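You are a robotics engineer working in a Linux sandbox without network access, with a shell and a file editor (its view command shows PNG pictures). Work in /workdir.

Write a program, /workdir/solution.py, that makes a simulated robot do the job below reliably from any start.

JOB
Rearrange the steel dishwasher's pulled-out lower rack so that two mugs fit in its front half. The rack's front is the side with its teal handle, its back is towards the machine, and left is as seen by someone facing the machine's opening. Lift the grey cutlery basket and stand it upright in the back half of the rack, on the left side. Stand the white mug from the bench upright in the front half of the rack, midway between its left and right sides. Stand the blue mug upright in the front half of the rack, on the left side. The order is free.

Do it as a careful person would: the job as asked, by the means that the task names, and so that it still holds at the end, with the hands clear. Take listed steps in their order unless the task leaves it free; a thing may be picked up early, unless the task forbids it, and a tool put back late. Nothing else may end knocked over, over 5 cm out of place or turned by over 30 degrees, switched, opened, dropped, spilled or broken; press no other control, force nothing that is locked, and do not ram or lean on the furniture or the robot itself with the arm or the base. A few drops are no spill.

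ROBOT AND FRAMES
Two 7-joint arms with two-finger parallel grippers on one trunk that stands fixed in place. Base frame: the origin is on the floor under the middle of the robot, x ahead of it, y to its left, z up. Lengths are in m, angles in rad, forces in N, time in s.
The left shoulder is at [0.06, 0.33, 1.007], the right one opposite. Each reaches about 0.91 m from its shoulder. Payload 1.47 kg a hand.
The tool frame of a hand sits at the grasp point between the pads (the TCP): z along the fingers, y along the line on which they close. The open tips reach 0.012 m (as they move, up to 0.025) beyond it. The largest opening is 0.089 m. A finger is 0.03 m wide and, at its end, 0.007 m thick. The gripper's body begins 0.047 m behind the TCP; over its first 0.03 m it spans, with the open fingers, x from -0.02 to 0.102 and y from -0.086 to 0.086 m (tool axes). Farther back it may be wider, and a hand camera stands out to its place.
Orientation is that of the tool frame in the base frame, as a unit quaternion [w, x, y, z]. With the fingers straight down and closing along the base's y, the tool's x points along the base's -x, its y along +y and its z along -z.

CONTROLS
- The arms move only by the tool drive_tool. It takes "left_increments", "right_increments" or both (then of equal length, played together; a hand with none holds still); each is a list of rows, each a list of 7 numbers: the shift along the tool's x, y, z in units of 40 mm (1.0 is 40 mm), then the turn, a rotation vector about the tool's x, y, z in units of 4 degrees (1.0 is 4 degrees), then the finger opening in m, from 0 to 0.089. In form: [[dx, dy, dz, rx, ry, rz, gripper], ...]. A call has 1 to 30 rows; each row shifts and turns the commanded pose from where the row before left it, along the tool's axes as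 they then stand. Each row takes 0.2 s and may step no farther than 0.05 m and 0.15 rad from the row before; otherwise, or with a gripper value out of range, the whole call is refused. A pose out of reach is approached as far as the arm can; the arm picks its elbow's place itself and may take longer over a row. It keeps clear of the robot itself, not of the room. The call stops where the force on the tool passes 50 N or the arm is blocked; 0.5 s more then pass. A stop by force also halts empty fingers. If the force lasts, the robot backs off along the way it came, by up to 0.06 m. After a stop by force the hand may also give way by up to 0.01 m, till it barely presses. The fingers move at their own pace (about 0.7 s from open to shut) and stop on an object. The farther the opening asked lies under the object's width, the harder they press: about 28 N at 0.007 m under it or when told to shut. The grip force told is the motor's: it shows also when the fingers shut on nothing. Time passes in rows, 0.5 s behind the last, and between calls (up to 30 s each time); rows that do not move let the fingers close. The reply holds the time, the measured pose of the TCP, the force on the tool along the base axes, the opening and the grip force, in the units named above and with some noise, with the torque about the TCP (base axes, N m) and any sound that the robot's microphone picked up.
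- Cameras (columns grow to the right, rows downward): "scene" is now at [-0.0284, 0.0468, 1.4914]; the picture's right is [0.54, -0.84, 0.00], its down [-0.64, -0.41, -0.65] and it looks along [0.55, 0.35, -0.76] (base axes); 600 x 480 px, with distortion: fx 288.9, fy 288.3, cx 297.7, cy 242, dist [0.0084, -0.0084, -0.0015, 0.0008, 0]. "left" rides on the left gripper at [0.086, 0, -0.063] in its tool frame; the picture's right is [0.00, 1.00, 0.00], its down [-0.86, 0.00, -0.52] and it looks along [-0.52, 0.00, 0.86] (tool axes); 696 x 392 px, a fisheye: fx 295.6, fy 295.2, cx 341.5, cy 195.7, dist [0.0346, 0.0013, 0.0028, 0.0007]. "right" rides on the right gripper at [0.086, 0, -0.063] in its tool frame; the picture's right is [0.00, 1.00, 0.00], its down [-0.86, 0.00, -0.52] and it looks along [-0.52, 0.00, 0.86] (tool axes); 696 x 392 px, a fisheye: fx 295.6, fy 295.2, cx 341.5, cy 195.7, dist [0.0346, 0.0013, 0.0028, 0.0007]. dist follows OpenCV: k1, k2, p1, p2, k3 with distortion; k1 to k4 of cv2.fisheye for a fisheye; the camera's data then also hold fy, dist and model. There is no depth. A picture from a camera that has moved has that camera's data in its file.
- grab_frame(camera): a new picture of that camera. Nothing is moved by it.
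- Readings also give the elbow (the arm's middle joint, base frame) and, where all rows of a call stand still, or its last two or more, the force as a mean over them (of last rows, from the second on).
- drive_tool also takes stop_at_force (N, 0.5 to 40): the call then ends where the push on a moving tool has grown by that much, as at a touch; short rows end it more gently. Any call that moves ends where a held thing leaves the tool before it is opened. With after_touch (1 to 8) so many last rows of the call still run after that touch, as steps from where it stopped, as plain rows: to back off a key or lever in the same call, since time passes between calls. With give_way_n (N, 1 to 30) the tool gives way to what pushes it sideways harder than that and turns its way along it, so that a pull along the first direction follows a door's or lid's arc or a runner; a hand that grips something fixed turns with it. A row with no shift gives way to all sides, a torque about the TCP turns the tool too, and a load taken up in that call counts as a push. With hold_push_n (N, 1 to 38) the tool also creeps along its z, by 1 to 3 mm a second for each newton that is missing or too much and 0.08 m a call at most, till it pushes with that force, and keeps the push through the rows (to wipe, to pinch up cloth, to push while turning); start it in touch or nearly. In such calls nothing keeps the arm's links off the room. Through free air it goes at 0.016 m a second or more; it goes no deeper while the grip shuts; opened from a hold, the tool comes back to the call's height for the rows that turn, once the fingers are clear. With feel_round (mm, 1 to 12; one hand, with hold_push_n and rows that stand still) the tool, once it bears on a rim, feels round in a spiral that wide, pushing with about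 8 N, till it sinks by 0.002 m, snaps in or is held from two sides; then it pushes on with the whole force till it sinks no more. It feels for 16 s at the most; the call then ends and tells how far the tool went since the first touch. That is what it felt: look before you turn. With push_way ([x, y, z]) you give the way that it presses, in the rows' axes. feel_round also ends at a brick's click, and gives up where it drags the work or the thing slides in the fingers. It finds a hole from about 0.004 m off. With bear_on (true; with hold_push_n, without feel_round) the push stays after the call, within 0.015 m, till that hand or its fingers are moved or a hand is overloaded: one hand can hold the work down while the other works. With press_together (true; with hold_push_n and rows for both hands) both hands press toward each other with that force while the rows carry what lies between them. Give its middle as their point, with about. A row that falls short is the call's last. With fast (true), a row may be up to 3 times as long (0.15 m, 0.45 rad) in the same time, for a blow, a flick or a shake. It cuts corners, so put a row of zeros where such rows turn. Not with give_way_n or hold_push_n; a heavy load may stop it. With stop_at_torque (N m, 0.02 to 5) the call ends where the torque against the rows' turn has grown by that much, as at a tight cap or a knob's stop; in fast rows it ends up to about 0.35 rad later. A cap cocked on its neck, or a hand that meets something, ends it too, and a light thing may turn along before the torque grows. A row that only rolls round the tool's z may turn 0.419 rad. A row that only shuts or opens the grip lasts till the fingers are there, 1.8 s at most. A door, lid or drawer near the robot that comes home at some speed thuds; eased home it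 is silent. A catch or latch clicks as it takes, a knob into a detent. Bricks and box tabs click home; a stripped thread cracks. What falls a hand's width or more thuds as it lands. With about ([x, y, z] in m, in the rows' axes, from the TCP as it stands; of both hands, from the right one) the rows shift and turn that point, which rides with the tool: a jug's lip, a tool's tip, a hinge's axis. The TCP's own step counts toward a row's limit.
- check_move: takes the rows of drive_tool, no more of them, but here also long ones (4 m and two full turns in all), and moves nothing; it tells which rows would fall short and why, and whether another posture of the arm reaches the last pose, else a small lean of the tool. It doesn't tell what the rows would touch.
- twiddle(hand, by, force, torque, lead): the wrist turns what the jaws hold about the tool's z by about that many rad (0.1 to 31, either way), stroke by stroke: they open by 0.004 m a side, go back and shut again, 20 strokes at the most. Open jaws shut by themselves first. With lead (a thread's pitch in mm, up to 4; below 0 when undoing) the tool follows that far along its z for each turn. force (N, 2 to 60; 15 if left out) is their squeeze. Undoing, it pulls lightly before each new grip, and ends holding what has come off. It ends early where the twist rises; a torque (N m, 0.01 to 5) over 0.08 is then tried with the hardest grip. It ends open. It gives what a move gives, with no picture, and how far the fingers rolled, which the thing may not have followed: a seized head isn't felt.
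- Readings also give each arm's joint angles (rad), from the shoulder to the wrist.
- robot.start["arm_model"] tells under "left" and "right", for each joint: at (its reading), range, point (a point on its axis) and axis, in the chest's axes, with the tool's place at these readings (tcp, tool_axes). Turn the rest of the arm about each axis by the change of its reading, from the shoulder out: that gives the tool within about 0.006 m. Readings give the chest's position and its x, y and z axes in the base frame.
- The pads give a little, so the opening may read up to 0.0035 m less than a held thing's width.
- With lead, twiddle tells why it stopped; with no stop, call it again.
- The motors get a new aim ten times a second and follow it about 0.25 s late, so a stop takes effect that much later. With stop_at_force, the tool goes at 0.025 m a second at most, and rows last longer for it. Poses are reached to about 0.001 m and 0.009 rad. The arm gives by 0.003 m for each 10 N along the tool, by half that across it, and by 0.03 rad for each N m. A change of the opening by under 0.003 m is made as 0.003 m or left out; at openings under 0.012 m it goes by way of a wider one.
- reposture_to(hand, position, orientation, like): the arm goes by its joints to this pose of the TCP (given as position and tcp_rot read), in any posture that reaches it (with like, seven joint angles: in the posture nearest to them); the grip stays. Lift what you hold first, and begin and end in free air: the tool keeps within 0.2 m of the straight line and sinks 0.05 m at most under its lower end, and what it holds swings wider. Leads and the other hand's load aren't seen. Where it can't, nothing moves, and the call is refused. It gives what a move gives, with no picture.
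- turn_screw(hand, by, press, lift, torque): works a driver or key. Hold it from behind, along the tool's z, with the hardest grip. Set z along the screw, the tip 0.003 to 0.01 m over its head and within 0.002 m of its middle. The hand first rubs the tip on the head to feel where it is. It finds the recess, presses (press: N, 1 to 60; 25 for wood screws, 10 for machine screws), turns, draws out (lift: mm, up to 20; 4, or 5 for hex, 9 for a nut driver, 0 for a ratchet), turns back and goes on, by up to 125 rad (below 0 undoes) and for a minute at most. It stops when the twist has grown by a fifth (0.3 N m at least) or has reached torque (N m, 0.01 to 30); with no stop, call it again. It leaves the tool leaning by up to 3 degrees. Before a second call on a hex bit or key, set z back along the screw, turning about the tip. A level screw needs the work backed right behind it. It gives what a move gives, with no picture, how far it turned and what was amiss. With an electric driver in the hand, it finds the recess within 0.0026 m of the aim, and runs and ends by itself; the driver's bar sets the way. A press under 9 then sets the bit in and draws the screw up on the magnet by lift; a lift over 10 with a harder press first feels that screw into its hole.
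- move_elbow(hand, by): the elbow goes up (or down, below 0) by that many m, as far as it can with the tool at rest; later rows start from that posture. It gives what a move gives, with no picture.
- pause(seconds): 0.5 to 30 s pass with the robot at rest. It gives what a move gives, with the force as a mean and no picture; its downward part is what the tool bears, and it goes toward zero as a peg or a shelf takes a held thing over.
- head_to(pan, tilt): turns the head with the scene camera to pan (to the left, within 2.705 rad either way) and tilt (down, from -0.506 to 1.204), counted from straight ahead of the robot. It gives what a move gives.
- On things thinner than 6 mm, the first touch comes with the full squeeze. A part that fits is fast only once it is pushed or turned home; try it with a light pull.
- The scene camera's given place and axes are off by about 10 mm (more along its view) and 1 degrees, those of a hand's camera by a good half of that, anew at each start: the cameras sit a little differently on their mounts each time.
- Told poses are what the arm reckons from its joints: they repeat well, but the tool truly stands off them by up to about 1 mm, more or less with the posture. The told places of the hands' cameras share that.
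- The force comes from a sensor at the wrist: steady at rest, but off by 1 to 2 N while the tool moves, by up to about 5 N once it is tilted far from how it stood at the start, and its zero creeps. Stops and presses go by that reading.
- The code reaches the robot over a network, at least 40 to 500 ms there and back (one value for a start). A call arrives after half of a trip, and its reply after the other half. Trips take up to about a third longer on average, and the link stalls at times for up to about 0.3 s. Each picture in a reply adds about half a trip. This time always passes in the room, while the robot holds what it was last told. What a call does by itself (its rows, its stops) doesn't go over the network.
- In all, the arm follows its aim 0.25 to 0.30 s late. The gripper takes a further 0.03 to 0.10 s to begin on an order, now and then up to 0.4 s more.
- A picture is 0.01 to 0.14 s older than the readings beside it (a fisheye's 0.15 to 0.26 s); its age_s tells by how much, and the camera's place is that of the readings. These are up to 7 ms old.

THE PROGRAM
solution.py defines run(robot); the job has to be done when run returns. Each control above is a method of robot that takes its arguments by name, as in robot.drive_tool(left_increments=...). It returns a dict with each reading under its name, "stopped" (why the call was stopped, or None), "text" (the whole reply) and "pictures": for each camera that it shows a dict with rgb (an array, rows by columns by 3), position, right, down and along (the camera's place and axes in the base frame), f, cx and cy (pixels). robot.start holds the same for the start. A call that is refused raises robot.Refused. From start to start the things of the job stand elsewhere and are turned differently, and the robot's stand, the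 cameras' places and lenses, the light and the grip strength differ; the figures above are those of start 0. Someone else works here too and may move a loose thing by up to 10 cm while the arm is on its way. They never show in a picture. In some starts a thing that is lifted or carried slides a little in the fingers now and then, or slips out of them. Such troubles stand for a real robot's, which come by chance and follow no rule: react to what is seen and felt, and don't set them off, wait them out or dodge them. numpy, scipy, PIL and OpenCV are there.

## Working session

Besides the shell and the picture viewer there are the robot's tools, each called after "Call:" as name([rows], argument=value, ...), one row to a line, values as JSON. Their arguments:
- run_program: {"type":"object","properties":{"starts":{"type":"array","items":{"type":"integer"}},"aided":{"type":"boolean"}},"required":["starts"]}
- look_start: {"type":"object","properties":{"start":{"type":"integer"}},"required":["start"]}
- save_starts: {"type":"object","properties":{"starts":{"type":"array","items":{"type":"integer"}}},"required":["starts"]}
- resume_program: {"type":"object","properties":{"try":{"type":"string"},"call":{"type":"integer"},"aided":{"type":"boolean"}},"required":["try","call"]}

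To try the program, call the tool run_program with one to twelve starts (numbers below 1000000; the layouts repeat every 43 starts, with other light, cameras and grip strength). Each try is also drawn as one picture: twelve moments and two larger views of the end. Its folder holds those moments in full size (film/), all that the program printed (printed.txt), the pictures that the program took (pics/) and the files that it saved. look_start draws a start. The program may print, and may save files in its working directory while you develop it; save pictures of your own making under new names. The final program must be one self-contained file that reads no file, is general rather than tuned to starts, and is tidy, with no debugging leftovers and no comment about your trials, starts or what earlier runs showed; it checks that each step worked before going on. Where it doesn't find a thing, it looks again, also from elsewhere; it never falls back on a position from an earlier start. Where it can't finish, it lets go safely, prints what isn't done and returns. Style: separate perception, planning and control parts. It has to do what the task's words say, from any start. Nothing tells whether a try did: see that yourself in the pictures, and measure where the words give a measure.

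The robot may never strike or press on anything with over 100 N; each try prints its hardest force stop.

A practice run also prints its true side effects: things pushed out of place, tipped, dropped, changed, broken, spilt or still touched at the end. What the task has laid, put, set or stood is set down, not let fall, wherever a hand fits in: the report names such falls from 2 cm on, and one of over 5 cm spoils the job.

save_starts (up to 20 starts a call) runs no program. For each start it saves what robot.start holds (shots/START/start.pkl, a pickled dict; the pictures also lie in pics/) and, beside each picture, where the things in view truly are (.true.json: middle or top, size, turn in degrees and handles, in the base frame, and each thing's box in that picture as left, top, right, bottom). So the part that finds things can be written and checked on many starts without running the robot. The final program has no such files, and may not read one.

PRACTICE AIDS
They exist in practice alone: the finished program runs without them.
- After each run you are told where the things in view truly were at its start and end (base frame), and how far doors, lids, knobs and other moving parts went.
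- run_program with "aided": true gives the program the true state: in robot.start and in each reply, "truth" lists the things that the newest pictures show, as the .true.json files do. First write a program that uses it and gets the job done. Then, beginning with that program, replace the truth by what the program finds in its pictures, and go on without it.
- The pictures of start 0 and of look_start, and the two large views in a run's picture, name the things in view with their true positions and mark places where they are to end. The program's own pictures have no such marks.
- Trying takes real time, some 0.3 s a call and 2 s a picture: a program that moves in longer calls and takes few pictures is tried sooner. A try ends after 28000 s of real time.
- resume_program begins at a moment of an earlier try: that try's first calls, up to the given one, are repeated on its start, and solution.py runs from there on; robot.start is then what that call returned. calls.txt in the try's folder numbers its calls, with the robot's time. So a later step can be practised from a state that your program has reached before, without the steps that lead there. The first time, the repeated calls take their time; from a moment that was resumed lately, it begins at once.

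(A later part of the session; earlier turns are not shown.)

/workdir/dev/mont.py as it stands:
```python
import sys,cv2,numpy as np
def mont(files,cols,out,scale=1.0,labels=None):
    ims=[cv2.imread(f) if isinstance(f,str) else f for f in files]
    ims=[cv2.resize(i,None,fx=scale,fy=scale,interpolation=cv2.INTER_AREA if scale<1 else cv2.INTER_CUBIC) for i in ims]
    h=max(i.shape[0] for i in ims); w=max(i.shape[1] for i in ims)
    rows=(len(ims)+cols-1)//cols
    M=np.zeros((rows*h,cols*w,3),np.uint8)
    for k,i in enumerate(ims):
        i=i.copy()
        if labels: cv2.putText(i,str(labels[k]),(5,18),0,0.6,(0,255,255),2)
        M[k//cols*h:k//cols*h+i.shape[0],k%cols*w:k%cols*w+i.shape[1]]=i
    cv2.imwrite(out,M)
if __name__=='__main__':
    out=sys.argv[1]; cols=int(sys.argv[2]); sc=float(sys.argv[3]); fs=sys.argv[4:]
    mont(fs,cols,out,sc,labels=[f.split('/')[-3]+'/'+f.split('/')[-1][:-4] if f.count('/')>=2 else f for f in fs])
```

```bash
cd /workdir && cat src/b_perc.py
```

```text
# ======================================================================================
# Perception
# ======================================================================================

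class View:
    """A picture with its camera. `mount` corrects where the camera sits on the hand."""

    def __init__(self, picture, mount=np.zeros(6)):
        axes = np.array([picture["right"], picture["down"], picture["along"]], float).T
        self.told = Pose(picture["position"], Rotation.from_matrix(axes).as_matrix())
        self.pose = self.told.nudged(mount)
        self.focal = np.array([picture["f"], picture.get("fy", picture["f"])])
        self.centre = np.array([picture["cx"], picture["cy"]])
        self.distortion = np.array(picture.get("dist", np.zeros(5)), float)
        self.fisheye = picture.get("model") == "fisheye"
        rgb = cv2.GaussianBlur(np.asarray(picture["rgb"], np.float32), (0, 0), 0.6)
        red, green, blue = np.moveaxis(rgb, -1, 0)
        level = rgb.max(axis=-1) + 12.0
        self.shade = np.log(rgb.mean(axis=-1) + 15.0)
        self.teal = np.clip((np.minimum(green, blue) - red - 0.7 * abs(green - blue)) / level * 6 - 0.1, 0, 1)
        self.blue = np.clip((blue - np.maximum(red, green)) / level * 5 - 0.7, 0, 1)
        self.colourful = (level - 12.0 - rgb.min(axis=-1)) / level
        self.open = np.zeros(self.shade.shape, np.float32)
        self.open[2:-2, 2:-2] = 1.0
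        if self.fisheye:
            rows, columns = np.indices(self.shade.shape)
            self.open *= np.hypot(columns - self.centre[0], rows - self.centre[1]) < 0.475 * rgb.shape[1]

    def project(self, points, pose=None):
        pose = pose or self.pose
        x, y, z = np.moveaxis((points - pose.p) @ pose.R, -1, 0)
        k = self.distortion
        if self.fisheye:
            radius = np.hypot(x, y) + 1e-12
            angle = np.arctan2(radius, z)
            scale = angle * np.polyval([*k[3::-1], 1.0], angle ** 2) / radius
            flat = np.stack([x * scale, y * scale], -1)
        else:
            x, y = (np.clip(c / np.maximum(z, 1e-6), -1.6, 1.6) for c in (x, y))
            r2 = x * x + y * y
            scale = np.polyval([k[4], k[1], k[0], 1.0], r2)
            flat = np.stack([x * scale + 2 * k[2] * x * y + k[3] * (r2 + 2 * x * x),
                             y * scale + 2 * k[3] * x * y + k[2] * (r2 + 2 * y * y)], -1)
        return flat * self.focal + self.centre

    def read(self, layer, points):
        """The values of a layer of the picture at these points; nan where they are out of sight."""
        pixels = self.project(points).astype(np.float32)
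        flat = pixels.reshape(len(pixels), -1, 2)
        values, seen = (cv2.remap(image, flat, None, cv2.INTER_LINEAR) for image in (layer, self.open))
        return np.where(seen > 0.99, values, np.nan).reshape(pixels.shape[:-1])

    def without(self, *clouds):
        """This view with the outlines of these point clouds counted as out of sight."""
        other = copy(self)
        other.open = self.open.copy()
        for cloud in clouds:
            outline = cv2.convexHull(self.project(cloud).astype(np.int32))
            cv2.fillConvexPoly(other.open, outline, 0.0)
            cv2.polylines(other.open, [outline], True, 0.0, 5)
        return other

    def taken_from(self, pose):
        other = copy(self)
        other.pose = pose
        return other


def hand_view(picture, tool, opening, mount=np.zeros(6)):
    """The view of a hand's camera, less what the fingers hide."""
    return View(picture, mount).without(*(tool(box_skin(*box)) for box in finger_boxes(opening)))


def mean_seen(values, least=1):
    seen = values[~np.isnan(values)]
    return seen.mean() if len(seen) >= least else np.nan


def best_of(choices):
    """The best of (score, choice) pairs."""
    return max(choices, key=lambda choice: choice[0])[1]


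def sweep(view, lines, frame, half, layer=None, cap=0.25, step=0.002):
    """Slides the lines over the frame's x and y, by up to `half`, and scores how well they show.

    Returns the local bests as (score, pose), the best first.
    """
    layer = view.shade if layer is None else layer
    gap = 1.15 * lines.width
    span = (np.array(half) / step).astype(int)
    pad = np.ceil((abs(lines.points[:, :2]).max(axis=0) + gap) / step).astype(int) + 1
    xs, ys = (step * np.arange(-n, n + 1) for n in span + pad)
    total = np.zeros(2 * span + 1, np.float32)

    def window(plane, point):
        i, j = np.round(point[:2] / step).astype(int) + pad
        return plane[i:i + total.shape[0], j:j + total.shape[1]]

    def ridge(plane, point, offset):
        return window(plane, point) - (window(plane, point + offset) + window(plane, point - offset)) / 2

    for z in np.unique(lines.points[:, 2]):
        plane = view.read(layer, frame(np.stack(np.meshgrid(xs, ys, [z], indexing="ij"), -1)[:, :, 0]))
        level = lines.points[:, 2] == z
        for point, along in zip(lines.points[level], lines.along[level]):
            across = ridge(plane, point, gap * np.cross(UP, along))
            if lines.may_be_dark:
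                across = np.maximum(across, -0.7 * across)
            evidence = np.clip(across, -cap / 2, cap)
            if layer is view.shade:
                evidence -= np.minimum(abs(ridge(plane, point, gap * along)), cap)
            total += np.nan_to_num(evidence)
    total /= cap * len(lines.points)
    peaks = np.argwhere(total == maximum_filter(total, 7))
    peaks = peaks[np.argsort(-total[tuple(peaks.T)])[:12]]
    return [(total[tuple(at)], frame @ Pose([*((at - span) * step), 0.0])) for at in peaks]


def trace(view, lines, pose, reach):
    """Looks across each point of the lines for the stroke, up to `reach` to either side.

    Returns which points are in sight and which were found, with the pixel found and the
    direction across the stroke in the picture.
    """
    step, blur = 0.0004, 0.42 * lines.width
    points, along = pose(lines.points), lines.along @ pose.R.T
    across = unit(np.cross(along, points - view.pose.p))
    count, margin = int(reach / step), int(2.5 * blur / step)
    offsets = step * np.arange(-count - margin, count + margin + 1)
    strip = points[:, None] + offsets[:, None] * across[:, None]
    profile = np.mean([view.read(view.shade, strip + t * along[:, None]) for t in (-0.002, 0.0, 0.002)], axis=0)
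    seen = ~np.isnan(profile).any(axis=1)
    profile = np.nan_to_num(profile - profile[:, [count + margin]])
    response = -gaussian_filter1d(profile, blur / step, order=2, mode="nearest")[:, margin:-margin] * (blur / step) ** 2
    if lines.may_be_dark:
        response = np.maximum(response, -0.7 * response)
    best = response.argmax(axis=1)
    found = seen & (best > 0) & (best < 2 * count) & (response.max(axis=1) > 0.02)
    pixels = view.project(strip[np.arange(len(best)), best + margin])
    run = unit(view.project(points + 0.002 * along) - view.project(points))
    return seen, found, pixels, np.c_[-run[:, 1], run[:, 0]]


@dataclass
class Fit:
    pose: Pose
    support: float
    coverage: float
    mount: np.ndarray


def align(views, lines, pose, freedom, pivot=None, reaches=(0.005, 0.003, 0.002), mount_freedom=None):
    """Fits the lines to the pictures, starting from `pose`.

    `freedom` tells how far the thing may be off along and about the axes of `pivot` (by default
    its own). With `mount_freedom`, the camera's seat on the hand is fitted too.
    """
    pivot = pivot or pose
    local = pivot.inverse() @ pose
    scale = np.r_[freedom, np.zeros(6) if mount_freedom is None else mount_freedom]
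    free = scale > 0

    def state(x):
        change = np.zeros(12)
        change[free] = x * scale[free]
        cameras = [view.pose if mount_freedom is None else view.told.nudged(change[6:]) for view in views]
        return pivot.nudged(change[:6]) @ local, cameras, change[6:]

    def misses(x, traces):
        """How far, in mm, each stroke found lies from where it is expected."""
        now, cameras, _ = state(x)
        parts = []
        for view, camera, (_, found, pixels, across) in zip(views, cameras, traces):
            points = now(lines.points[found])
            error = ((view.project(points, camera) - pixels[found]) * across[found]).sum(axis=1)
            parts.append(1000 * error * np.linalg.norm(points - camera.p, axis=1) / view.focal[0])
        return np.concatenate(parts)

    x, cameras = np.zeros(free.sum()), [view.pose for view in views]
    for reach in reaches:
        traces = [trace(view.taken_from(camera), lines, pose, reach) for view, camera in zip(views, cameras)]
        x = least_squares(lambda x: np.r_[misses(x, traces), 0.3 * x], x, loss="cauchy", f_scale=200 * reach + 0.2).x
        pose, cameras, mount = state(x)
    seen = sum(in_sight.sum() for in_sight, *_ in traces)
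    hits = (abs(misses(x, traces)) < 1.0).sum()
    return Fit(pose, hits / max(seen, 1), seen / len(views) / len(lines.points), mount)


LEVEL_FREEDOM = (0.01, 0.01, 0.0, 0.0, 0.0, 0.03)


def wire_direction(view):
    """The direction, up to quarter turns, in which most strokes run at the height of the rack."""
    steps = np.arange(-0.35, 0.35, 0.002)
    grid = np.stack(np.meshgrid(steps, steps, [0.0], indexing="ij"), -1)[:, :, 0]
    centre = [*(view.pose.p + 0.25 * view.pose.R[:, 2])[:2], RACK_HEIGHT]

    def order(yaw):
        plane = view.read(view.shade, Pose.upright(centre, yaw)(grid))
        total = 0.0
        for rows in (plane, plane.T):
            ridges = np.nan_to_num(np.clip(2 * rows[2:-2] - rows[:-4] - rows[4:], -0.4, 0.4))
            total += (ridges.mean(axis=1) ** 2).sum()
        return total

    return max(np.radians(np.arange(0.0, 90.0)), key=order), centre


def grip_evidence(views, rack):
    """How teal the pictures are where the rack's handle would be."""
    shares = [mean_seen(view.read(cv2.dilate(view.teal, np.ones((9, 9))), rack(RACK_GRIP)), 4) for view in views]
    return np.nanmax([0.0, *shares])


def spot_rack(view, other_views=()):
    """The rack's rough pose from a picture that shows a part of its floor, or None."""
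    yaw, centre = wire_direction(view)
    choices = []
    for quarter in range(4):
        frame = Pose.upright(centre, yaw + quarter * np.pi / 2)
        for score, pose in sweep(view, RACK_WIRES, frame, (0.36, 0.36), cap=0.15)[:3]:
            choices.append((score * (1.0 + 0.5 * grip_evidence([view, *other_views], pose)), pose))
    fit = align([view], RACK_WIRES, best_of(choices), (0.01, 0.01, 0.006, 0.015, 0.015, 0.03))
    print('DBG spot', round(fit.support, 2), round(fit.coverage, 2))
    if fit.support < 0.25 or fit.coverage < 0.15:
        return None
    return Pose.upright([*fit.pose.p[:2], RACK_HEIGHT], fit.pose.yaw)


def survey_rack(views, rough):
    """Fits the rack and the camera's seat on the hand to pictures taken with the hand turned differently."""
    peaks = [sweep(view, RACK_WIRES, rough, (0.07, 0.05), cap=0.15) for view in views]
    fits = []
    for _, guess in peaks[0][:3]:
        shifted = []
        for view, choices in zip(views, peaks):
            near = next((pose for _, pose in choices if distance(pose, guess) < 0.028), guess)
            shifted.append(view.taken_from(view.pose.shifted(guess.p - near.p)))
        fits.append(align(shifted, RACK_WIRES, guess, LEVEL_FREEDOM, reaches=(0.007, 0.005, 0.003, 0.002),
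                          mount_freedom=(0.006, 0.006, 0.006, 0.01, 0.01, 0.01)))
    print('DBG survey', [round(f.support, 2) for f in fits])
    return max(fits, key=lambda fit: fit.support)


def track_rack(view, rack):
    """The rack's pose now: it rolls along its rails at a light push."""
    rolled = best_of(sweep(view, RACK_WIRES, rack, (0.1, 0.0), cap=0.15))
    stayed, moved = (align([view], RACK_WIRES, guess, (0.005, 0.0, 0.0, 0.0, 0.0, 0.0)) for guess in (rack, rolled))
    fit = moved if moved.support > stayed.support + 0.15 else stayed
    print('DBG track', round(stayed.support, 2), round(moved.support, 2), round(fit.coverage, 2), (rack.inverse() @ fit.pose).p.round(4))
    return fit.pose if fit.support > 0.45 and fit.coverage > 0.15 else rack


def handle_match(view, basket):
    """How well the teal handle ends where it should. The lid's bars alone look alike when shifted by one."""
    within, beyond = (view.read(view.teal, basket(np.outer(np.r_[xs, -xs], [1, 0, 0]) + BASKET_HANDLE_Z * UP))
                      for xs in (np.arange(0.092, 0.109, 0.002), np.arange(0.116, 0.133, 0.002)))
    return np.nan_to_num(mean_seen(np.minimum(within, 0.5)) - mean_seen(np.minimum(beyond, 0.5))) * 2


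def find_basket(view, frame, half, yaws=(0.0,)):
    """The basket's pose within `half` of the frame's origin and turned by about one of `yaws`, or None."""
    guesses = []
    for yaw in yaws:
        rough = best_of(sweep(view, BASKET_HANDLE, frame @ Pose.upright((0, 0, 0), yaw), half, view.teal, cap=0.5))
        lids = view.without(rough(BASKET_HANDLE_SKIN))
        guesses += [(score + 0.2 * handle_match(view, pose), pose)
                    for score, pose in sweep(lids, BASKET_BARS, rough, (0.032, 0.014), step=0.001)[:4]]
    guess = best_of(guesses)
    fit = align([view.without(guess(BASKET_HANDLE_SKIN))], BASKET_BARS, guess, (0.004, 0.004, 0.003, 0.01, 0.01, 0.08))
    teal = mean_seen(view.read(view.teal, fit.pose(BASKET_HANDLE.points)), 10)
    print('DBG basket', sorted((round(s, 2) for s, _ in guesses), reverse=True)[:4], round(fit.support, 2), round(fit.coverage, 2), round(teal, 2), round(handle_match(view, fit.pose), 2))
    return fit.pose if fit.support > 0.6 and fit.coverage > 0.25 and teal > 0.4 else None


SLIDE_FREEDOM = (0.01, 0.001, 0.01, 0.02, 0.15, 0.02)


def track_held(view, lines, pose, tool):
    """The pose of a held thing, which may have slid and swung between the pads, or None."""
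    guesses = [tool.nudged([x, 0, z, 0, swing, 0]) @ tool.inverse() @ pose
               for x, z, swing in [(0, 0, 0), (0, 0.008, 0), (0, 0.016, 0), (0, 0.004, 0.12), (0, 0.004, -0.12)]]
    fits = [align([view], lines, guess, SLIDE_FREEDOM, pivot=tool, reaches=(0.006, 0.004, 0.002)) for guess in guesses]
    fit = max(fits, key=lambda fit: fit.support)
    print('DBG held', [round(f.support, 2) for f in fits], round(fit.coverage, 2))
    return fit.pose if fit.support > 0.5 and fit.coverage > 0.25 else None


def blueness(view, mug):
    """How blue the side of a mug is that faces the camera, its rim's edge included."""
    wall = mug(MUG_BODY_SKIN)
    outward = unit((wall - mug.p) * [1, 1, 0])
    facing = (unit(view.pose.p - wall) * outward).sum(axis=1) > 0.15
    return mean_seen(view.read(view.blue, wall[facing]), 8) if facing.sum() > 8 else np.nan


def find_rims(view, frame, half):
    """Fits of the upright mugs that stand on the frame's plane within `half` of its origin."""
    fits = []
    for score, guess in sweep(view, MUG_RIM, frame, half)[:6]:
        if score > 0.15 and all(distance(guess, fit.pose) > 1.5 * MUG_RADIUS for fit in fits):
            fit = align([view], MUG_RIM, guess, (0.005, 0.005, 0.0, 0.0, 0.0, 0.0))
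            print('DBG rim', fit.pose.p.round(3), round(score, 2), round(fit.support, 2), round(fit.coverage, 2), round(blueness(view, fit.pose), 2))
            if score > 0.35 * fit.coverage and fit.support > 0.5 and fit.coverage > 0.5:
                fits.append(fit)
    return fits


def turn_to_handle(view, mug, colour):
    """The mug's pose with x toward its handle, from a picture taken above it; None if none of this colour shows."""
    bearings = np.radians(np.arange(0.0, 360.0, 2.0))
    poses = [Pose.upright(mug.p, bearing) for bearing in bearings]
    layer = view.blue if colour == "blue" else view.shade - 2 * view.blue
    middle, left, right = (view.read(layer, np.array([pose(MUG_HANDLE_TOP + [0, y, 0]) for pose in poses]))
                           for y in (0.0, 0.012, -0.012))
    contrast = np.nan_to_num(np.clip(middle - np.maximum(left, right), -0.2, 0.5)).mean(axis=1)
    contrast = gaussian_filter1d(contrast, 1.5, mode="wrap")
    print('DBG handle', colour, round(contrast.max(), 2), np.degrees(bearings[contrast.argmax()]))
    return poses[contrast.argmax()] if contrast.max() > 0.1 else None


def find_neighbours(view, mug):
    """Points on the mugs and glasses that stand close to this mug, which is masked out of the view."""
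    fits = [align([view], GLASS_RIM, guess, (0.005, 0.005, 0.0, 0.0, 0.0, 0.0))
            for _, guess in sweep(view, GLASS_RIM, mug, (0.17, 0.17), cap=0.2)[:8]]
    clouds = []
    for fit in fits:
        if fit.support > 0.65 and fit.coverage > 0.3 and distance(fit.pose, mug) > 1.8 * MUG_RADIUS:
            turned = turn_to_handle(view, fit.pose, "blue") or turn_to_handle(view, fit.pose, "white")
            print('DBG neighbour', fit.pose.p.round(3), round(fit.support, 2), round(fit.coverage, 2), turned is not None)
            clouds.append(turned(MUG_SKIN) if turned else fit.pose(MUG_BODY_SKIN))
    return clouds


def clutter_gauge(view, frame):
    """A function that tells what share of some points in the frame is seen over anything but bare bench."""
    smooth = cv2.GaussianBlur(view.shade, (0, 0), 0.8)
    busy = ((np.hypot(*np.gradient(smooth)) > 0.035) | (view.colourful > 0.35)) * view.open
    busy = cv2.dilate(busy, np.ones((7, 7)))
    return lambda points: np.nan_to_num(view.read(busy, frame(points))).mean()
```

```bash
cd /workdir && cat src/c_plan.py src/d_ctrl.py
```

```text
# ======================================================================================
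# Planning
# ======================================================================================

# Heights above the rack's floor: of the empty tool, and of the foot of what it carries.
TRAVEL_Z = 0.27
MUG_CARRY_Z = 0.16
BASKET_CARRY_Z = 0.088
CLEAR_OF_MACHINE_X = 0.02
BASKET_GOAL = Pose([np.mean(TINE_ROWS_X[:2]), -0.151, 0.0])
# The floor between the tine rows is too open for a mug; in front of the last row its wires lie close.
MUG_GOALS = {"white": np.array([0.196, 0.0, 0.0]), "blue": np.array([0.197, -0.155, 0.0])}
PINCH_OPENING = 0.034
RELEASE_OPENING = 0.024
MAX_ROLL = np.radians(146)
USUAL_JOINTS = np.array([0.0, 0.0, 0.0, 1.6, 0.0, 1.55, 0.0])
PARKING_POINT = np.array([0.33, -0.42, 1.15])
REST_POINT = np.array([0.52, 0.45, 1.15])
ELBOW_SWING = 0.8
FINGER_ROOM = 0.005


def bearing_from_shoulder(point):
    return np.arctan2(point[1] - SHOULDER[1], point[0] - SHOULDER[0])


def wrist_roll(tool):
    """About how far the wrist's last joint is turned from its middle."""
    return wrap(tool.yaw - bearing_from_shoulder(tool.p) - 0.15)


def stretch(tool):
    """The distance from the shoulder to the wrist's middle."""
    axis = tool.R[:, 2]
    offset = tool.p - WRIST_BEHIND_TOOL * axis - SHOULDER
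    return np.linalg.norm(offset - WRIST_OFFSET * unit(offset - (offset @ axis) * axis))


def in_reach(tool):
    return ARM_REACH[0] < stretch(tool) < ARM_REACH[1] and abs(wrist_roll(tool)) < MAX_ROLL


def eased(tool):
    """The pose with its fingers tipped away from the shoulder by as much as it takes to reach it."""
    axis = np.cross(unit((tool.p - SHOULDER) * [1, 1, 0]), UP)
    poses = [Pose(tool.p, turn(angle * axis) @ tool.R) for angle in np.arange(0.0, 0.6, 0.02)]
    return next((pose for pose in poses if stretch(pose) < ARM_REACH[1]), poses[-1])


def drawn_in(tool):
    """The pose shifted toward the shoulder by as much as it takes to reach it."""
    poses = [tool.shifted(by * unit((SHOULDER - tool.p) * [1, 1, 0])) for by in np.arange(0.0, 0.2, 0.005)]
    return next((pose for pose in poses if stretch(pose) < ARM_REACH[1] + 0.01), poses[-1])


class ArmModel:
    """Works out postures of the left arm in which its elbow keeps off the machine."""

    def __init__(self, start):
        model, chest = start["arm_model"]["left"], np.array(start["chest position"])
        self.angles, self.limits = np.array(model["at"]), np.array(model["range"])
        self.points, self.axes = model["point"] + chest, unit(np.array(model["axis"]))
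        self.tool = Pose(model["tcp"] + chest, Rotation.from_matrix(np.transpose(model["tool_axes"])).as_matrix())

    def tool_at(self, angles):
        moved = Pose()
        for point, R in zip(self.points, turn(self.axes * (angles - self.angles)[:, None])):
            moved = moved @ Pose(point - R @ point, R)
        return moved @ self.tool

    def posture(self, goal):
        """The joint angles that put the tool at the goal; the farther left, the more the elbow is swung to the right."""
        bearing = bearing_from_shoulder(goal.p)

        def misses(angles):
            error = goal.inverse() @ self.tool_at(angles)
            swing = np.clip(bearing, 0.0, ELBOW_SWING) * np.sin(2 * np.arctan(angles[1] / 0.3))
            return np.r_[5 * error.p, turn_vector(error.R), 0.05 * (angles[2] + swing)]

        guess = USUAL_JOINTS + [-bearing, 0, 0, 0, 0, 0, wrist_roll(goal)]
        low, high = (self.limits + [0.05, -0.05]).T
        return least_squares(misses, np.clip(guess, low, high), bounds=(low, high), xtol=1e-4).x

    def stations(self, start, goal, halvings=4):
        """Poses and postures on the straight way, so close that the tool hardly leaves it between them."""
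        joints = self.posture(goal)
        if halvings == 0 or abs(joints - self.posture(start))[:6].max() < 0.36:
            return [(goal, joints)]
        middle = between(start, goal, 0.5)
        return self.stations(start, middle, halvings - 1) + self.stations(middle, goal, halvings - 1)


def survey_poses(rack):
    """Views of the rack's floor with the hand turned three ways; the last one is above the basket."""
    return [eased(rack @ Pose.fingers_down(point, np.radians(yaw), lean)) for point, yaw, lean in (
        ((0.11, -0.16, 0.31), 0, 0.0), ((0.12, -0.15, 0.31), 90, 0.0),
        ((0.12, -0.15, 0.31), 180, 0.35), ((0.15, -0.04, 0.31), 180, 0.4))]


def view_from_above(point, rack, start):
    """A tool pose that holds the camera at this point, looking down, and is easy to reach from the start."""
    choices = []
    for yaw in np.radians(np.arange(0, 360, 10)):
        tool = Pose.fingers_down(point, yaw, 0.4)
        tool = tool.shifted(-tool.R @ CAMERA_IN_TOOL)
        wrist = tool([0, 0, -WRIST_BEHIND_TOOL])
        strain = (max(0.0, stretch(tool) - 0.58) + max(0.0, 0.42 - np.linalg.norm((wrist - SHOULDER)[:2]))
                  + max(0.0, CLEAR_OF_MACHINE_X - rack.inverse()(wrist)[0]))
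        if abs(wrist_roll(tool)) < MAX_ROLL - 0.2:
            choices.append((-100 * strain - abs(wrist_roll(tool) - wrist_roll(start)), tool))
    return eased(best_of(choices))


def basket_grip(basket, rack):
    """The basket's pose with x toward the rack's front, and the tool on its handle in that frame.

    The hand leans back so that the wrist keeps away from the machine.
    """
    if abs(wrap(basket.yaw - rack.yaw)) > np.pi / 2:
        basket = basket @ Pose.upright((0, 0, 0), np.pi)
    return basket, basket.inverse() @ eased(basket @ Pose.fingers_down((0.0, 0.0, 0.2), np.pi, 0.17))


def basket_route(basket, grip, rack):
    """Tool poses up and along the tine rows until the basket is free; and on, to the left and then back."""
    place = rack.inverse()(basket.p)
    sideways = np.clip(BASKET_GOAL.p[1] - place[1], -0.09, 0.09)
    lift = [basket.shifted(rack.R @ [0.0, sideways * share, height]) for share, height in ((0.1, 0.012), (1.0, BASKET_CARRY_Z))]
    carry = [rack @ Pose([x, BASKET_GOAL.p[1] + y, BASKET_CARRY_Z]) for x, y in ((min(place[0], 0.07), 0.015), (BASKET_GOAL.p[0], 0.0))]
    return [pose @ grip for pose in lift], [pose @ grip for pose in carry]


def mug_route(mug, grip, goal, rack):
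    """Tool poses up above the things on the bench; and on, in over the rack's side and behind its handle."""
    top = RACK_HEIGHT + MUG_CARRY_Z - mug.p[2]
    lift = [drawn_in((mug @ grip).shifted(height * UP)) for height in (min(0.13, top), top)]
    return lift, [rack @ Pose([0.16, y, MUG_CARRY_Z], goal.R) @ grip for y in (-0.2, goal.p[1])]


def room_for(boxes, pose, obstacles):
    """The least gap between boxes that come straight down to this pose and the obstacle points."""
    near = obstacles[np.linalg.norm((obstacles - pose.p)[:, :2], axis=1) < 0.16]
    lowered = np.vstack([near - drop * UP for drop in np.arange(0.0, 0.2, 0.04)])
    return gap_to_boxes(pose.inverse()(lowered), boxes)


@dataclass
class MugPlan:
    grip: Pose    # the tool in the mug's frame
    goal: Pose    # the mug in the rack's frame
    score: float


def merit(room):
    """The first centimetre of room counts most."""
    return min(room, 0.02) + 3 * min(room, 0.012)


class MugPlanner:
    """Chooses where to pinch a mug's wall and which way the mug is to face. It works in the rack's frame.

    `standing` holds points on the things round about, and pinches near the poses in `refused` are left out.
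    `clutter` tells for some points what share of them is not seen over bare bench.
    """

    PINCHES = [Pose.fingers_down(Pose.upright((0, 0, 0), bearing)([MUG_WALL_RADIUS, 0.0, MUG_HEIGHT - 0.01]), bearing + side)
               for bearing, side in product(np.radians(np.arange(70, 291, 10)), np.radians([-90, 90]))]
    FINGERS = box_skin((-0.02, -0.035, -0.01), (0.02, 0.035, 0.02), 0.007)

    def __init__(self, colour, rack, standing, refused, clutter):
        self.rack, self.refused, self.clutter = rack, refused, clutter
        self.obstacles = np.vstack([RACK_SKIN, *standing])
        self.placings = list(self._placings(colour))

    def _placings(self, colour):
        """For each pinch, the best way to stand the mug at its goal, with the handle away from the other mug."""
        place = MUG_GOALS[colour]
        away = unit(2 * place - sum(MUG_GOALS.values()))
        goals = [Pose.upright(place, yaw) for yaw in np.radians(np.arange(0, 360, 10))]
        handle_rooms = [room_for([MUG_HANDLE_BOX], goal, self.obstacles) for goal in goals]
        for grip in self.PINCHES:
            plans = []
            for goal, handle_room in zip(goals, handle_rooms):
                above = goal.shifted([-0.015, 0.0, MUG_CARRY_Z])
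                if handle_room > FINGER_ROOM and all(in_reach(self.rack @ pose @ grip) for pose in (goal, above)):
                    hand_room = room_for(hand_boxes(RELEASE_OPENING), goal @ grip, self.obstacles)
                    score = merit(handle_room) + merit(hand_room) + 0.008 * goal.R[:, 0] @ away - 0.1 * abs(grip.p[1])
                    plans += [MugPlan(grip, goal, score)] if hand_room > FINGER_ROOM else []
            if plans:
                yield max(plans, key=lambda plan: plan.score)

    def _room(self, mug, grip):
        tool = mug @ grip
        if not in_reach(self.rack @ tool) or any(distance(self.rack @ tool, pose) < 0.025 for pose in self.refused):
            return -1.0
        return room_for(hand_boxes(PINCH_OPENING), tool, self.obstacles)

    def direct(self, mug, least_room=FINGER_ROOM):
        """The best plan that takes the mug to its goal in one grip, or None."""
        rooms = [(self._room(mug, plan.grip), plan) for plan in self.placings]
        choices = [(plan.score + merit(room) + 0.5 * min(stretch(self.rack @ mug @ plan.grip), 0.2)
                    - 0.04 * self.clutter((mug @ plan.grip)(self.FINGERS)), plan)
                   for room, plan in rooms if room > least_room]
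        return best_of(choices) if choices else None

    def _wall_room(self, mug):
        beside = self.obstacles[self.obstacles[:, 2] < mug.p[2] + MUG_HEIGHT + 0.02]
        return np.linalg.norm((beside - mug.p)[:, :2], axis=1).min() - MUG_RADIUS

    def aside(self, mug):
        """A short move on the bench after which there is a direct plan, or None."""
        moves = []
        for x, y, yaw in product(0.02 * np.arange(-2, 4), 0.02 * np.arange(-3, 3), np.radians(np.arange(-120, 121, 30))):
            way = [Pose.upright(mug.p + share * np.array([x, y, 0.0]), mug.yaw + share * yaw) for share in (0.25, 0.5, 0.75, 1.0)]
            moves.append((self.clutter(np.vstack([pose(MUG_SKIN) for pose in way])) + np.hypot(x, y) + 0.02 * abs(yaw), way))
        grips = [grip for grip in self.PINCHES if self._room(mug, grip) > FINGER_ROOM]
        wall_room = min(self._wall_room(mug), 2 * FINGER_ROOM) - 0.001
        handle_room = min(room_for([MUG_HANDLE_BOX], mug, self.obstacles), 2 * FINGER_ROOM) - 0.001
        for cost, way in sorted(moves, key=lambda move: move[0]):
            if (grips and all(self._wall_room(pose) > wall_room and room_for([MUG_HANDLE_BOX], pose, self.obstacles) > handle_room
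                              for pose in way) and self.direct(way[-1], 3 * FINGER_ROOM)):
                room, grip = max(((min(self._room(pose, grip) for pose in [mug, *way]), grip) for grip in grips),
                                 key=lambda choice: choice[0])
                if room > FINGER_ROOM:
                    return MugPlan(grip, way[-1], -cost)
        return None


# ======================================================================================
# Control
# ======================================================================================

class Hand:
    """One arm with its gripper."""

    ROW_SHIFT, ROW_TURN = 0.04, np.radians(4.0)
    MAX_ROWS, MAX_TURN = 30, 0.135

    def __init__(self, robot, side):
        self.robot, self.side = robot, side
        self.reading = robot.start
        self.order = FULL_OPENING
        self.trail = []    # the poses and postures that it has left by `reposture`

    @property
    def pose(self):
        w, x, y, z = self.reading[self.side + "_tcp_rot"]
        return Pose(self.reading[self.side + "_position"], Rotation.from_quat([x, y, z, w]).as_matrix())

    @property
    def opening(self):
        return self.reading[self.side + "_gripper_width"]

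    @property
    def joints(self):
        return np.array(self.reading[self.side + "_joint angles"])

    def look(self, mount=np.zeros(6)):
        self.reading = {**self.reading, **self.robot.grab_frame(camera=self.side)}
        return hand_view(self.reading["pictures"][self.side], self.pose, self.opening, mount)

    def move(self, *path, step=0.04):
        """Goes through free air and comes to rest at the last pose."""
        goal = path[-1]
        self._drive(self._rows(path, step) + self._still(2))
        if distance(self.pose, goal) > 0.003:
            self._drive(self._rows([goal], step) + self._still(2))
        if distance(self.pose, goal) > 0.012:
            raise Trouble("the arm fell short")

    def feel(self, *path, force=5.0):
        """Goes slowly along the path and tells whether a touch stopped it."""
        return self._drive(self._rows(path, 0.01) + self._still(1), stop_at_force=force)

    def swing_elbow(self, joints):
        """Brings the arm step by step into this posture while the tool keeps its pose."""
        pose, start = self.pose, self.joints
        for like in np.linspace(start, joints, int(abs(joints - start).max() / 0.4 + 1.5))[1:]:
            self.reposture(pose, like)

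    def roll_wrist(self, angle):
        """Turns the last joint alone to this angle."""
        change = angle - self.joints[6]
        if abs(change) > 0.2:
            self.reposture(self.pose.nudged([0, 0, 0, 0, 0, -change]), np.r_[self.joints[:6], angle])

    def set_opening(self, opening):
        self.order = opening
        self._drive(self._still(1))

    def reposture(self, pose, like):
        self.trail.append((self.pose, self.joints))
        x, y, z, w = Rotation.from_matrix(pose.R).as_quat().tolist()
        self._call(self.robot.reposture_to, hand=self.side, position=pose.p.tolist(),
                   orientation=[w, x, y, z], like=like.tolist())

    def retrace(self):
        """Goes back along the trail to where it began."""
        for pose, joints in self.trail[::-1]:
            self.reposture(pose, joints)
        self.trail = []

    def _still(self, count):
        return [[0.0] * 6 + [self.order]] * count

    def _rows(self, path, step):
        poses = [self.pose, *in_steps(self.pose, path, step, self.MAX_TURN)]
        changes = [before.inverse() @ after for before, after in zip(poses, poses[1:])]
        return [[*(change.p / self.ROW_SHIFT).tolist(), *(turn_vector(change.R) / self.ROW_TURN).tolist(), self.order]
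                for change in changes]

    def _drive(self, rows, **options):
        parts = (rows[first:first + self.MAX_ROWS] for first in range(0, len(rows), self.MAX_ROWS))
        return any(self._call(self.robot.drive_tool, **{self.side + "_increments": part}, **options) for part in parts)

    def _call(self, control, **arguments):
        """Returns True at the touch asked for; any other stop is a trouble."""
        try:
            self.reading = control(**arguments)
        except self.robot.Refused as refusal:
            raise Trouble(f"a move was refused: {refusal}") from refusal
        stopped = self.reading["stopped"]
        if stopped and "as much as was asked" not in stopped:
            raise Trouble(stopped)
        return bool(stopped)
```

```bash
cd /workdir && cat src/e_job.py; cat dev/aid.py; cat dev/load.py
```

```text
# ======================================================================================
# The job
# ======================================================================================

@dataclass
class Kind:
    """How a kind of thing is seen and held."""
    lines: Lines
    skin: np.ndarray
    approach_opening: float
    release_opening: float
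    held_widths: tuple
    hover: float


BASKET = Kind(BASKET_BARS, np.vstack([BASKET_BODY_SKIN, BASKET_HANDLE_SKIN]), 0.06, 0.06, (0.013, 0.025), 0.05)
MUG = Kind(MUG_RIM, MUG_SKIN, PINCH_OPENING, RELEASE_OPENING, (0.003, 0.012), 0.07)
STEPS = {"basket": "the cutlery basket does not stand at the back left of the rack",
         "white": "the white mug does not stand at the front middle of the rack",
         "blue": "the blue mug does not stand at the front left of the rack"}
TRIES = 6


class Job:
    def __init__(self, robot):
        self.robot = robot
        self.hand = Hand(robot, "left")
        self.arm = ArmModel(robot.start)
        self.mount = np.zeros(6)
        self.rack = None
        self.standing = {}    # what is known to stand at its goal, with its pose in the rack's frame
        self.refused = []     # pinches at which the fingers met something
        self.held = None      # the kind of thing in the fingers
        self.grip = None      # the tool in the held thing's frame
        self.origin = None    # where the held thing stood

    # ---- moving about

    def look(self):
        return self.hand.look(self.mount)

    def go(self, *path):
        """Goes straight through free air from posture to posture, which keeps the elbow where it belongs."""
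        self.hand.swing_elbow(self.arm.posture(self.hand.pose))
        for goal in path:
            for pose, joints in self.arm.stations(self.hand.pose, goal):
                self.hand.reposture(pose, joints)

    def roll_and_go(self, *path):
        self.hand.roll_wrist(self.arm.posture(path[0])[6])
        self.go(*path)

    def way_up(self):
        """Straight up to a free height, then out from under the machine's top."""
        if self.rack is None:
            return []
        tool = self.rack.inverse() @ self.hand.pose
        raised = tool.shifted(max(0.0, TRAVEL_Z - tool.p[2]) * UP)
        out = raised.shifted([max(0.0, CLEAR_OF_MACHINE_X - tool.p[0]), 0.0, 0.0])
        return [eased(self.rack @ pose) for before, pose in ((tool, raised), (raised, out)) if distance(before, pose) > 0.005]

    def rise(self):
        self.go(*self.way_up())

    def withdraw(self, height):
        """Exactly straight up from among the things."""
        self.hand.move(self.hand.pose.shifted(height * UP), step=0.025)

    def rest(self):
        """Takes the empty hand up and clear of everything."""
        rest = Pose.fingers_down(REST_POINT, bearing_from_shoulder(REST_POINT) + wrist_roll(self.hand.pose))
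        self.hand.move(*self.way_up(), rest)

    def travel(self, goal):
        """Takes the empty hand over everything to a pose."""
        start, path = self.hand.pose, [goal]
        if np.linalg.norm((goal.p - start.p)[:2]) > 0.08 or min(start.p[2], goal.p[2]) < RACK_HEIGHT + 0.2:
            self.rise()
            if goal.p[2] < RACK_HEIGHT + TRAVEL_Z - 0.005:
                path.insert(0, eased(goal.shifted((RACK_HEIGHT + TRAVEL_Z - goal.p[2]) * UP)))
        self.roll_and_go(*path)

    def look_down_from(self, point):
        self.travel(view_from_above(point, self.rack, self.hand.pose))
        return self.look()

    # ---- the rack

    def rack_views(self):
        """The first picture, then more from above the rack's near corner."""
        yield hand_view(self.robot.start["pictures"]["left"], self.hand.pose, self.hand.opening)
        self.rest()
        for yaw in np.radians([120, 150, 90]):
            self.roll_and_go(Pose.fingers_down(REST_POINT, yaw, 0.6))
            yield self.look()

    def find_rack(self):
        other_hand = Hand(self.robot, "right")
        other_hand.move(Pose(PARKING_POINT, other_hand.pose.R))
        for view in self.rack_views():
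            self.rack = spot_rack(view, [View(self.robot.start["pictures"]["scene"])])
            if self.rack is not None:
                self.rest()
                views = []
                for pose in survey_poses(self.rack):
                    self.travel(pose)
                    views.append(self.look())
                fit = survey_rack(views, self.rack)
                if fit.support > 0.42:
                    self.rack, self.mount = fit.pose, fit.mount
                    return
        raise Trouble("the rack was not found")

    def in_rack(self):
        """Points on the things that stand at their goals, in the rack's frame."""
        return [pose((BASKET if name == "basket" else MUG).skin) for name, pose in self.standing.items()]

    # ---- taking and putting

    def confirm(self, kind, pose):
        fit = align([self.look()], kind.lines, pose, (0.005, 0.005, 0.002, 0.0, 0.0, 0.03 * (kind is BASKET)))
        print('DBG confirm', round(fit.support, 2), round(fit.coverage, 2), (pose.inverse() @ fit.pose).p.round(4))
        if fit.support < 0.5 or distance(fit.pose, pose) > 0.007:
            raise Trouble("it is no longer where it was seen")
        return Pose([*fit.pose.p[:2], pose.p[2]], fit.pose.R)

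    def take(self, kind, pose, grip):
        """Comes down on a thing and grips it, looking before each step whether it is still there."""
        self.hand.set_opening(kind.approach_opening)
        self.travel(eased((pose @ grip).shifted(kind.hover * UP)))
        pose = self.confirm(kind, pose)
        try:
            if self.hand.feel((pose @ grip).shifted(0.7 * kind.hover * UP), pose @ grip):
                self.refused.append(pose @ grip)
                raise Trouble("the fingers met something on their way down")
            pose = self.confirm(kind, pose)
            self.hand.set_opening(0.0)
            if not kind.held_widths[0] < self.hand.opening < kind.held_widths[1]:
                raise Trouble("the fingers did not close on it")
        except Trouble:
            self.hand.set_opening(kind.approach_opening)
            self.withdraw(kind.hover)
            raise
        self.held, self.grip, self.origin = kind, pose.inverse() @ self.hand.pose, pose
        self.hand.trail = []

    def held_pose(self):
        return self.hand.pose @ self.grip.inverse()

    def still_holding(self):
        return self.held is not None and self.hand.opening > self.held.held_widths[0]

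    def review_hold(self):
        """Sees anew how the thing sits in the fingers, and where the rack is."""
        view = self.look()
        if not self.still_holding():
            raise Trouble("it slipped out of the fingers")
        pose = track_held(view, self.held.lines, self.held_pose(), self.hand.pose)
        if pose is not None:
            self.grip = pose.inverse() @ self.hand.pose
        self.rack = track_rack(view.without(self.held_pose()(self.held.skin)), self.rack)

    def tool_for(self, pose, shift=(0.0, 0.0, 0.0)):
        """The tool's pose that brings the held thing to this pose in the rack's frame."""
        return self.rack @ pose.shifted(shift) @ self.grip

    def let_go(self):
        kind, self.held = self.held, None
        self.hand.set_opening(kind.release_opening)
        self.withdraw(kind.hover)

    def lower(self, goal, height):
        """Lowers the held thing from this height above the goal (in the rack's frame) and lets go once it stands."""
        for forward in (0.0, -0.004, 0.004):
            self.review_hold()
            touched = self.hand.feel(*(self.tool_for(goal, [forward, 0.0, z]) for z in (height, -0.012)))
            self.review_hold()
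            pose = self.rack.inverse() @ self.held_pose()
            print('DBG lowered', touched, (pose.p - goal.p).round(4), np.degrees(pose.tilt).round(1))
            if touched and pose.tilt < 0.08 and (abs(pose.p - goal.p) < [0.008, 0.012, 0.01]).all():
                self.let_go()
                return
            self.withdraw(max(0.0, goal.p[2] + height - pose.p[2]))
        raise Trouble("it would not stand at its place")

    def take_back(self):
        """Stands the held thing where it came from."""
        if self.hand.trail:
            self.withdraw(max(0.0, self.hand.trail[-1][0].p[2] - self.hand.pose.p[2]))
            self.hand.retrace()
        self.lower(self.rack.inverse() @ self.origin, BASKET_CARRY_Z if self.held is BASKET else MUG.hover)

    def free_hand(self):
        """After a trouble: sets down what is still held, where it came from if that can be done."""
        try:
            if self.still_holding():
                self.take_back()
        except Trouble as trouble:
            print(f"taking it back: {trouble}")
            if self.still_holding():
                self.hand.feel(self.hand.pose.shifted(-0.3 * UP))
        if self.held:
            self.let_go()

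    # ---- the basket

    def locate_basket(self):
        for x, y in ((0.13, -0.04), (0.11, -0.15), (0.13, 0.05), (0.05, -0.08)):
            self.travel(eased(self.rack @ Pose.fingers_down((x, y, 0.32), np.pi, 0.35)))
            basket = find_basket(self.look(), self.rack, (0.14, 0.2), np.radians([0, -4, 4]))
            if basket is not None:
                return basket
        raise Trouble("it was not found")

    def move_basket(self):
        self.take(BASKET, *basket_grip(self.locate_basket(), self.rack))
        lift, carry = basket_route(self.held_pose(), self.grip, self.rack)
        self.hand.move(*lift, step=0.02)
        self.review_hold()
        self.go(*carry)
        self.lower(BASKET_GOAL, 0.082)

    def check_basket(self):
        self.travel(eased(self.rack @ Pose.fingers_down((0.04, BASKET_GOAL.p[1], 0.3), np.pi, 0.6)))
        basket = find_basket(self.look(), self.rack @ BASKET_GOAL, (0.03, 0.07))
        if basket is not None:
            pose = self.rack.inverse() @ basket
            if pose.tilt < 0.1 and (abs(pose.p - BASKET_GOAL.p) < [0.02, 0.04, 0.012]).all():
                return pose
        return None

    # ---- the mugs

    def inspect_mug(self, colour, rough):
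        """Looks at a mug from straight above; returns its pose, or None if it is not there."""
        view = self.look_down_from([*rough.p[:2], max(rough.p[2] + 0.39, RACK_HEIGHT + 0.27)])
        rims = find_rims(view, rough, (0.02, 0.02))
        return turn_to_handle(view, rims[0].pose, colour) if rims else None

    def locate_mug(self, colour):
        bench = self.rack @ Pose([0.25, -0.5, BENCH_Z])
        for place in ((0.28, -0.54), (0.28, -0.42), (0.3, -0.7), (0.18, -0.5)):
            view = self.look_down_from(self.rack([*place, 0.37]))
            for rim in find_rims(view, bench, (0.3, 0.34)):
                blue = blueness(view, rim.pose)
                if np.isnan(blue) or (blue > 0.35) == (colour == "blue"):
                    mug = self.inspect_mug(colour, rim.pose)
                    if mug is not None:
                        return mug
        raise Trouble("it was not found")

    def shift_mug(self, mug, plan):
        """Moves a mug a little on the bench, to where the fingers have room for the right pinch."""
        if plan is None:
            raise Trouble("there is no room for the fingers")
        print('DBG aside', plan.goal.p - self.rack.inverse()(mug.p), np.degrees(plan.goal.yaw - mug.yaw + self.rack.yaw), plan.score)
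        self.take(MUG, mug, plan.grip)
        self.hand.move(self.hand.pose.shifted(0.015 * UP), self.tool_for(plan.goal, 0.015 * UP), step=0.015)
        self.lower(plan.goal, 0.012)

    def move_mug(self, colour):
        mug = self.locate_mug(colour)
        view = self.look().without(mug(MUG_BODY_SKIN), mug(MUG_HANDLE_SKIN))
        neighbours = [self.rack.inverse()(cloud) for cloud in find_neighbours(view, mug)]
        planner = MugPlanner(colour, self.rack, self.in_rack() + neighbours, self.refused, clutter_gauge(view, self.rack))
        plan = planner.direct(self.rack.inverse() @ mug)
        if plan is None:
            self.shift_mug(mug, planner.aside(self.rack.inverse() @ mug))
            return
        self.take(MUG, mug, plan.grip)
        lift, carry = mug_route(self.held_pose(), self.grip, plan.goal, self.rack)
        self.withdraw(MUG.hover)
        self.go(*lift)
        self.roll_and_go(*carry)
        self.review_hold()
        self.hand.move(self.tool_for(plan.goal, [-0.008, 0.0, 0.1]), step=0.03)
        self.lower(plan.goal, 0.085)

    def check_mug(self, colour):
        mug = self.inspect_mug(colour, self.rack @ Pose(MUG_GOALS[colour]))
        return None if mug is None else self.rack.inverse() @ mug

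    # ---- all of it

    def move(self, name):
        self.move_basket() if name == "basket" else self.move_mug(name)

    def check(self, name):
        self.standing.pop(name, None)
        pose = self.check_basket() if name == "basket" else self.check_mug(name)
        if pose is not None:
            self.standing[name] = pose

    def attempt(self, name):
        try:
            self.move(name)
        except Trouble as trouble:
            print(f"{name}: {trouble}")
            self.free_hand()
        self.check(name)

    def do(self):
        """The basket comes first, since it stands where the mugs are to go."""
        self.find_rack()
        tries = dict.fromkeys(STEPS, TRIES)
        while True:
            waiting = [name for name in STEPS if name not in self.standing]
            name = next((name for name in (["basket"] if "basket" in waiting else waiting) if tries[name]), None)
            if name is None:
                return
            tries[name] -= 1
            self.attempt(name)
            if len(self.standing) == len(STEPS):
                for other in STEPS.keys() - {name}:
                    self.check(other)


def run(robot):
    job = Job(robot)
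    for part in (job.do, job.free_hand, job.rest):
        try:
            part()
        except Trouble as trouble:
            print(f"stopped: {trouble}")
    for name, complaint in STEPS.items():
        if name not in job.standing:
            print(f"Not done: {complaint}.")

# ---- development layer
import pickle as _pk
np.set_printoptions(suppress=True, precision=4, linewidth=200)
_LOG = []; _JOB = []; _LAST = [{}]
def _true_things(reading):
    out = []
    for t in reading.get('truth', []) or []:
        if t['name'] == 'mug': out.append(('mug', Pose.upright([*t['centre'][:2], t['foot_top_z'][0]], np.radians(t['yaw'])) @ Pose([-0.019, 0, 0]), t))
        if t['name'] == 'cutlery basket': out.append(('basket', Pose.upright([*t['centre'][:2], t['foot_top_z'][0]], np.radians(t['yaw'])), t))
        if t['name'].endswith('lower rack'): out.append(('rack', Pose.upright([*t['centre'][:2], 0.837], np.radians(-15)) @ Pose([-0.0495, 0, 0]), t))
    return out
def _err(tag, kind, pose):
    if pose is None: print('ERR', tag, kind, None); return
    c = [(distance(p, pose), p, t) for k, p, t in _true_things(_LAST[0]) if k == kind]
    if c:
        _, p, t = min(c, key=lambda x: x[0])
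        print('ERR', tag, kind, (1000 * (pose.p - p.p)).round(1), 'yaw', round(np.degrees(wrap(pose.yaw - p.yaw)), 1), 'tilt', round(np.degrees(pose.tilt), 1), t.get('tilt'))
_init = Job.__init__
def _i(self, robot): _init(self, robot); _JOB.append(self)
Job.__init__ = _i
_look = Hand.look
def _l(self, mount=np.zeros(6)):
    import sys
    v = _look(self, mount); f = sys._getframe(1); names = []
    while f and len(names) < 4: names.append(f.f_code.co_name); f = f.f_back
    j = _JOB[0]; r = {**self.reading, **_LAST[0]}; pk = lambda p: None if p is None else (p.p, p.R)
    tag = '<'.join(n for n in names if n not in ('look', 'look_down_from') and not n.startswith('_'))
    _LOG.append(dict(tag=tag, t=r['time_s'], pic={k: x for k, x in r['pictures'][self.side].items()}, tool=pk(self.pose), opening=self.opening, mount=mount, rack=pk(j.rack), grip=pk(j.grip), truth=r.get('truth')))
    print('LOOK', len(_LOG) - 1, tag, r['time_s'], 'q', r['left_joint angles'], 'w', self.opening)
    return v
Hand.look = _l
_drv = Hand._call
def _d(self, rows, **o):
    try: return _drv(self, rows, **o)
    finally:
        if self.reading['stopped'] and 'as was asked' not in self.reading['stopped']:
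            print('STOP', self.reading['time_s'], self.reading['stopped'], (_JOB[0].rack.inverse() @ self.pose).p if _JOB[0].rack else None, self.reading['left_joint angles'])
Hand._call = _d
def _wrap(name, after):
    f = getattr(Job, name)
    def g(self, *a, **k):
        r = f(self, *a, **k); after(self, r, *a); return r
    setattr(Job, name, g)
_wrap('find_rack', lambda s, r: (_err('survey', 'rack', s.rack), print('mount', s.mount)))
_wrap('locate_basket', lambda s, r: _err('locate', 'basket', r))
_wrap('inspect_mug', lambda s, r, *a: _err('inspect', 'mug', r))
_wrap('confirm', lambda s, r, k, p: _err('confirm', 'mug' if k is MUG else 'basket', r))
_wrap('review_hold', lambda s, r: (_err('held', 'mug' if s.held is MUG else 'basket', s.held_pose()), print('GRIP', s.grip.p, np.degrees(s.grip.tilt).round(1))))
_run = run
import builtins as _b
_LINES = []
def print(*a):
    line = ' '.join(map(str, a)).replace('np.float64', '').replace('np.float32', '')
    _LINES.append(line)
    if not line.startswith(('DBG', 'LOOK', 'ERR', 'GRIP', 'mount')) or line.startswith(('DBG lowered', 'DBG aside')): _b.print(line)
def run(robot):
    class R:
        def __getattr__(s, n): return getattr(robot, n)
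        def grab_frame(s, **k): _LAST[0] = robot.grab_frame(**k); return _LAST[0]
    try: _run(R())
    finally:
        for e in _LOG: e['pic']['rgb'] = cv2.imencode('.png', np.asarray(e['pic']['rgb']))[1]
        _pk.dump(_LOG, open('log.pkl', 'wb')); open('all.txt', 'w').write('\n'.join(_LINES) + '\n')
import sys,json,pickle,glob,time,cv2,numpy as np
sys.path.insert(0,'dev')
np.set_printoptions(suppress=True,precision=4,linewidth=160)
import os
src=''.join(open(f).read() for f in sorted(glob.glob('src/*.py')))
exec(compile(src,'all_src','exec'))
from summ import truth
def tool_of(d,side='left'):
    w,x,y,z=d[side+'_tcp_rot']; return Pose(d[side+'_position'],Rotation.from_quat([x,y,z,w]).as_matrix())
def true_rack(s):
    r=truth(s%43)['steel dishwasher lower rack']; return Pose.upright([*r['centre'][:2],0.837],np.radians(-15))@Pose([-0.0495,0,0])
def pic(path):
    d=json.load(open(path+'.json')); d['rgb']=cv2.imread(path+'.png')[...,::-1].copy(); return d
CAMR=np.array([[0,1,0],[-0.8552,0,-0.5184],[-0.5184,0,0.8552]]).T
def hv(path,opening,mount=np.zeros(6)):
    d=pic(path); v=View(d); tool=v.told@Pose([0.0863,0,-0.0633],CAMR).inverse()
    h=hand_view(d,tool,opening,mount); h.rgb=d['rgb']; h.tool=tool; return h
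def draw(v,clouds,scale=1.0):
    im=v.rgb[...,::-1].copy(); im[v.open<0.5]=im[v.open<0.5]//2+np.array([60,0,60],np.uint8)
    im=cv2.resize(im,None,fx=scale,fy=scale,interpolation=cv2.INTER_CUBIC)
    for c,col in zip(clouds,[(0,0,255),(0,255,0),(255,255,0),(0,255,255)]*3):
        for p in v.project(c).reshape(-1,2): cv2.circle(im,(int((p[0]+.5)*scale),int((p[1]+.5)*scale)),1,col,-1)
    return im
def load_log(run):
    L=pickle.load(open(glob.glob(f'runs/{run:03d}_*')[0]+'/log.pkl','rb'))
    for e in L:
        e['pic']['rgb']=cv2.imdecode(e['pic']['rgb'],1); e['tool']=Pose(*e['tool'])
        for k in ('rack','grip'): e[k]=None if e[k] is None else Pose(*e[k])
    return L
def view_of(e,mount=None):
    v=hand_view(e['pic'],e['tool'],e['opening'],e['mount'] if mount is None else mount); v.rgb=e['pic']['rgb']; return v
def things(e,name):
    out=[]
    for t in e['truth'] or []:
        if t['name']=='mug'==name: out.append(Pose.upright([*t['centre'][:2],t['foot_top_z'][0]],np.radians(t['yaw']))@Pose([-0.019,0,0]))
        if t['name']=='cutlery basket' and name=='basket': out.append(Pose.upright([*t['centre'][:2],t['foot_top_z'][0]],np.radians(t['yaw']-90)))
        if t['name'].endswith('lower rack') and name=='rack': out.append(Pose.upright([*t['centre'][:2],0.837],np.radians(-15))@Pose([-0.0495,0,0]))
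    return out
def crop(v,point,size,clouds=(),out=400):
    c=v.project(point); r=max(12,int(size/np.linalg.norm(point-v.pose.p)*v.focal[0])); s=out/(2*r)
    A=np.array([[s,0,out/2-s*c[0]],[0,s,out/2-s*c[1]]]); im=cv2.warpAffine(v.rgb[...,::-1].copy(),A,(out,out),flags=cv2.INTER_CUBIC)
    for cl,col in zip(clouds,[(0,0,255),(0,255,0),(255,255,0),(0,255,255)]*3):
        for p in v.project(cl).reshape(-1,2)@A[:,:2].T+A[:,2]: cv2.circle(im,(int(round(p[0])),int(round(p[1]))),1,col,-1)
    return im
from mont import mont
def load_dir(d):
    L=pickle.load(open(glob.glob('runs/'+d+'*')[0]+'/log.pkl','rb'))
    for e in L:
        e['pic']['rgb']=cv2.imdecode(e['pic']['rgb'],1); e['tool']=Pose(*e['tool'])
        for k in ('rack','grip'): e[k]=None if e[k] is None else Pose(*e[k])
    return L
def start_of(s): return pickle.load(open(f'shots/{s%43}/start.pkl','rb'))
```

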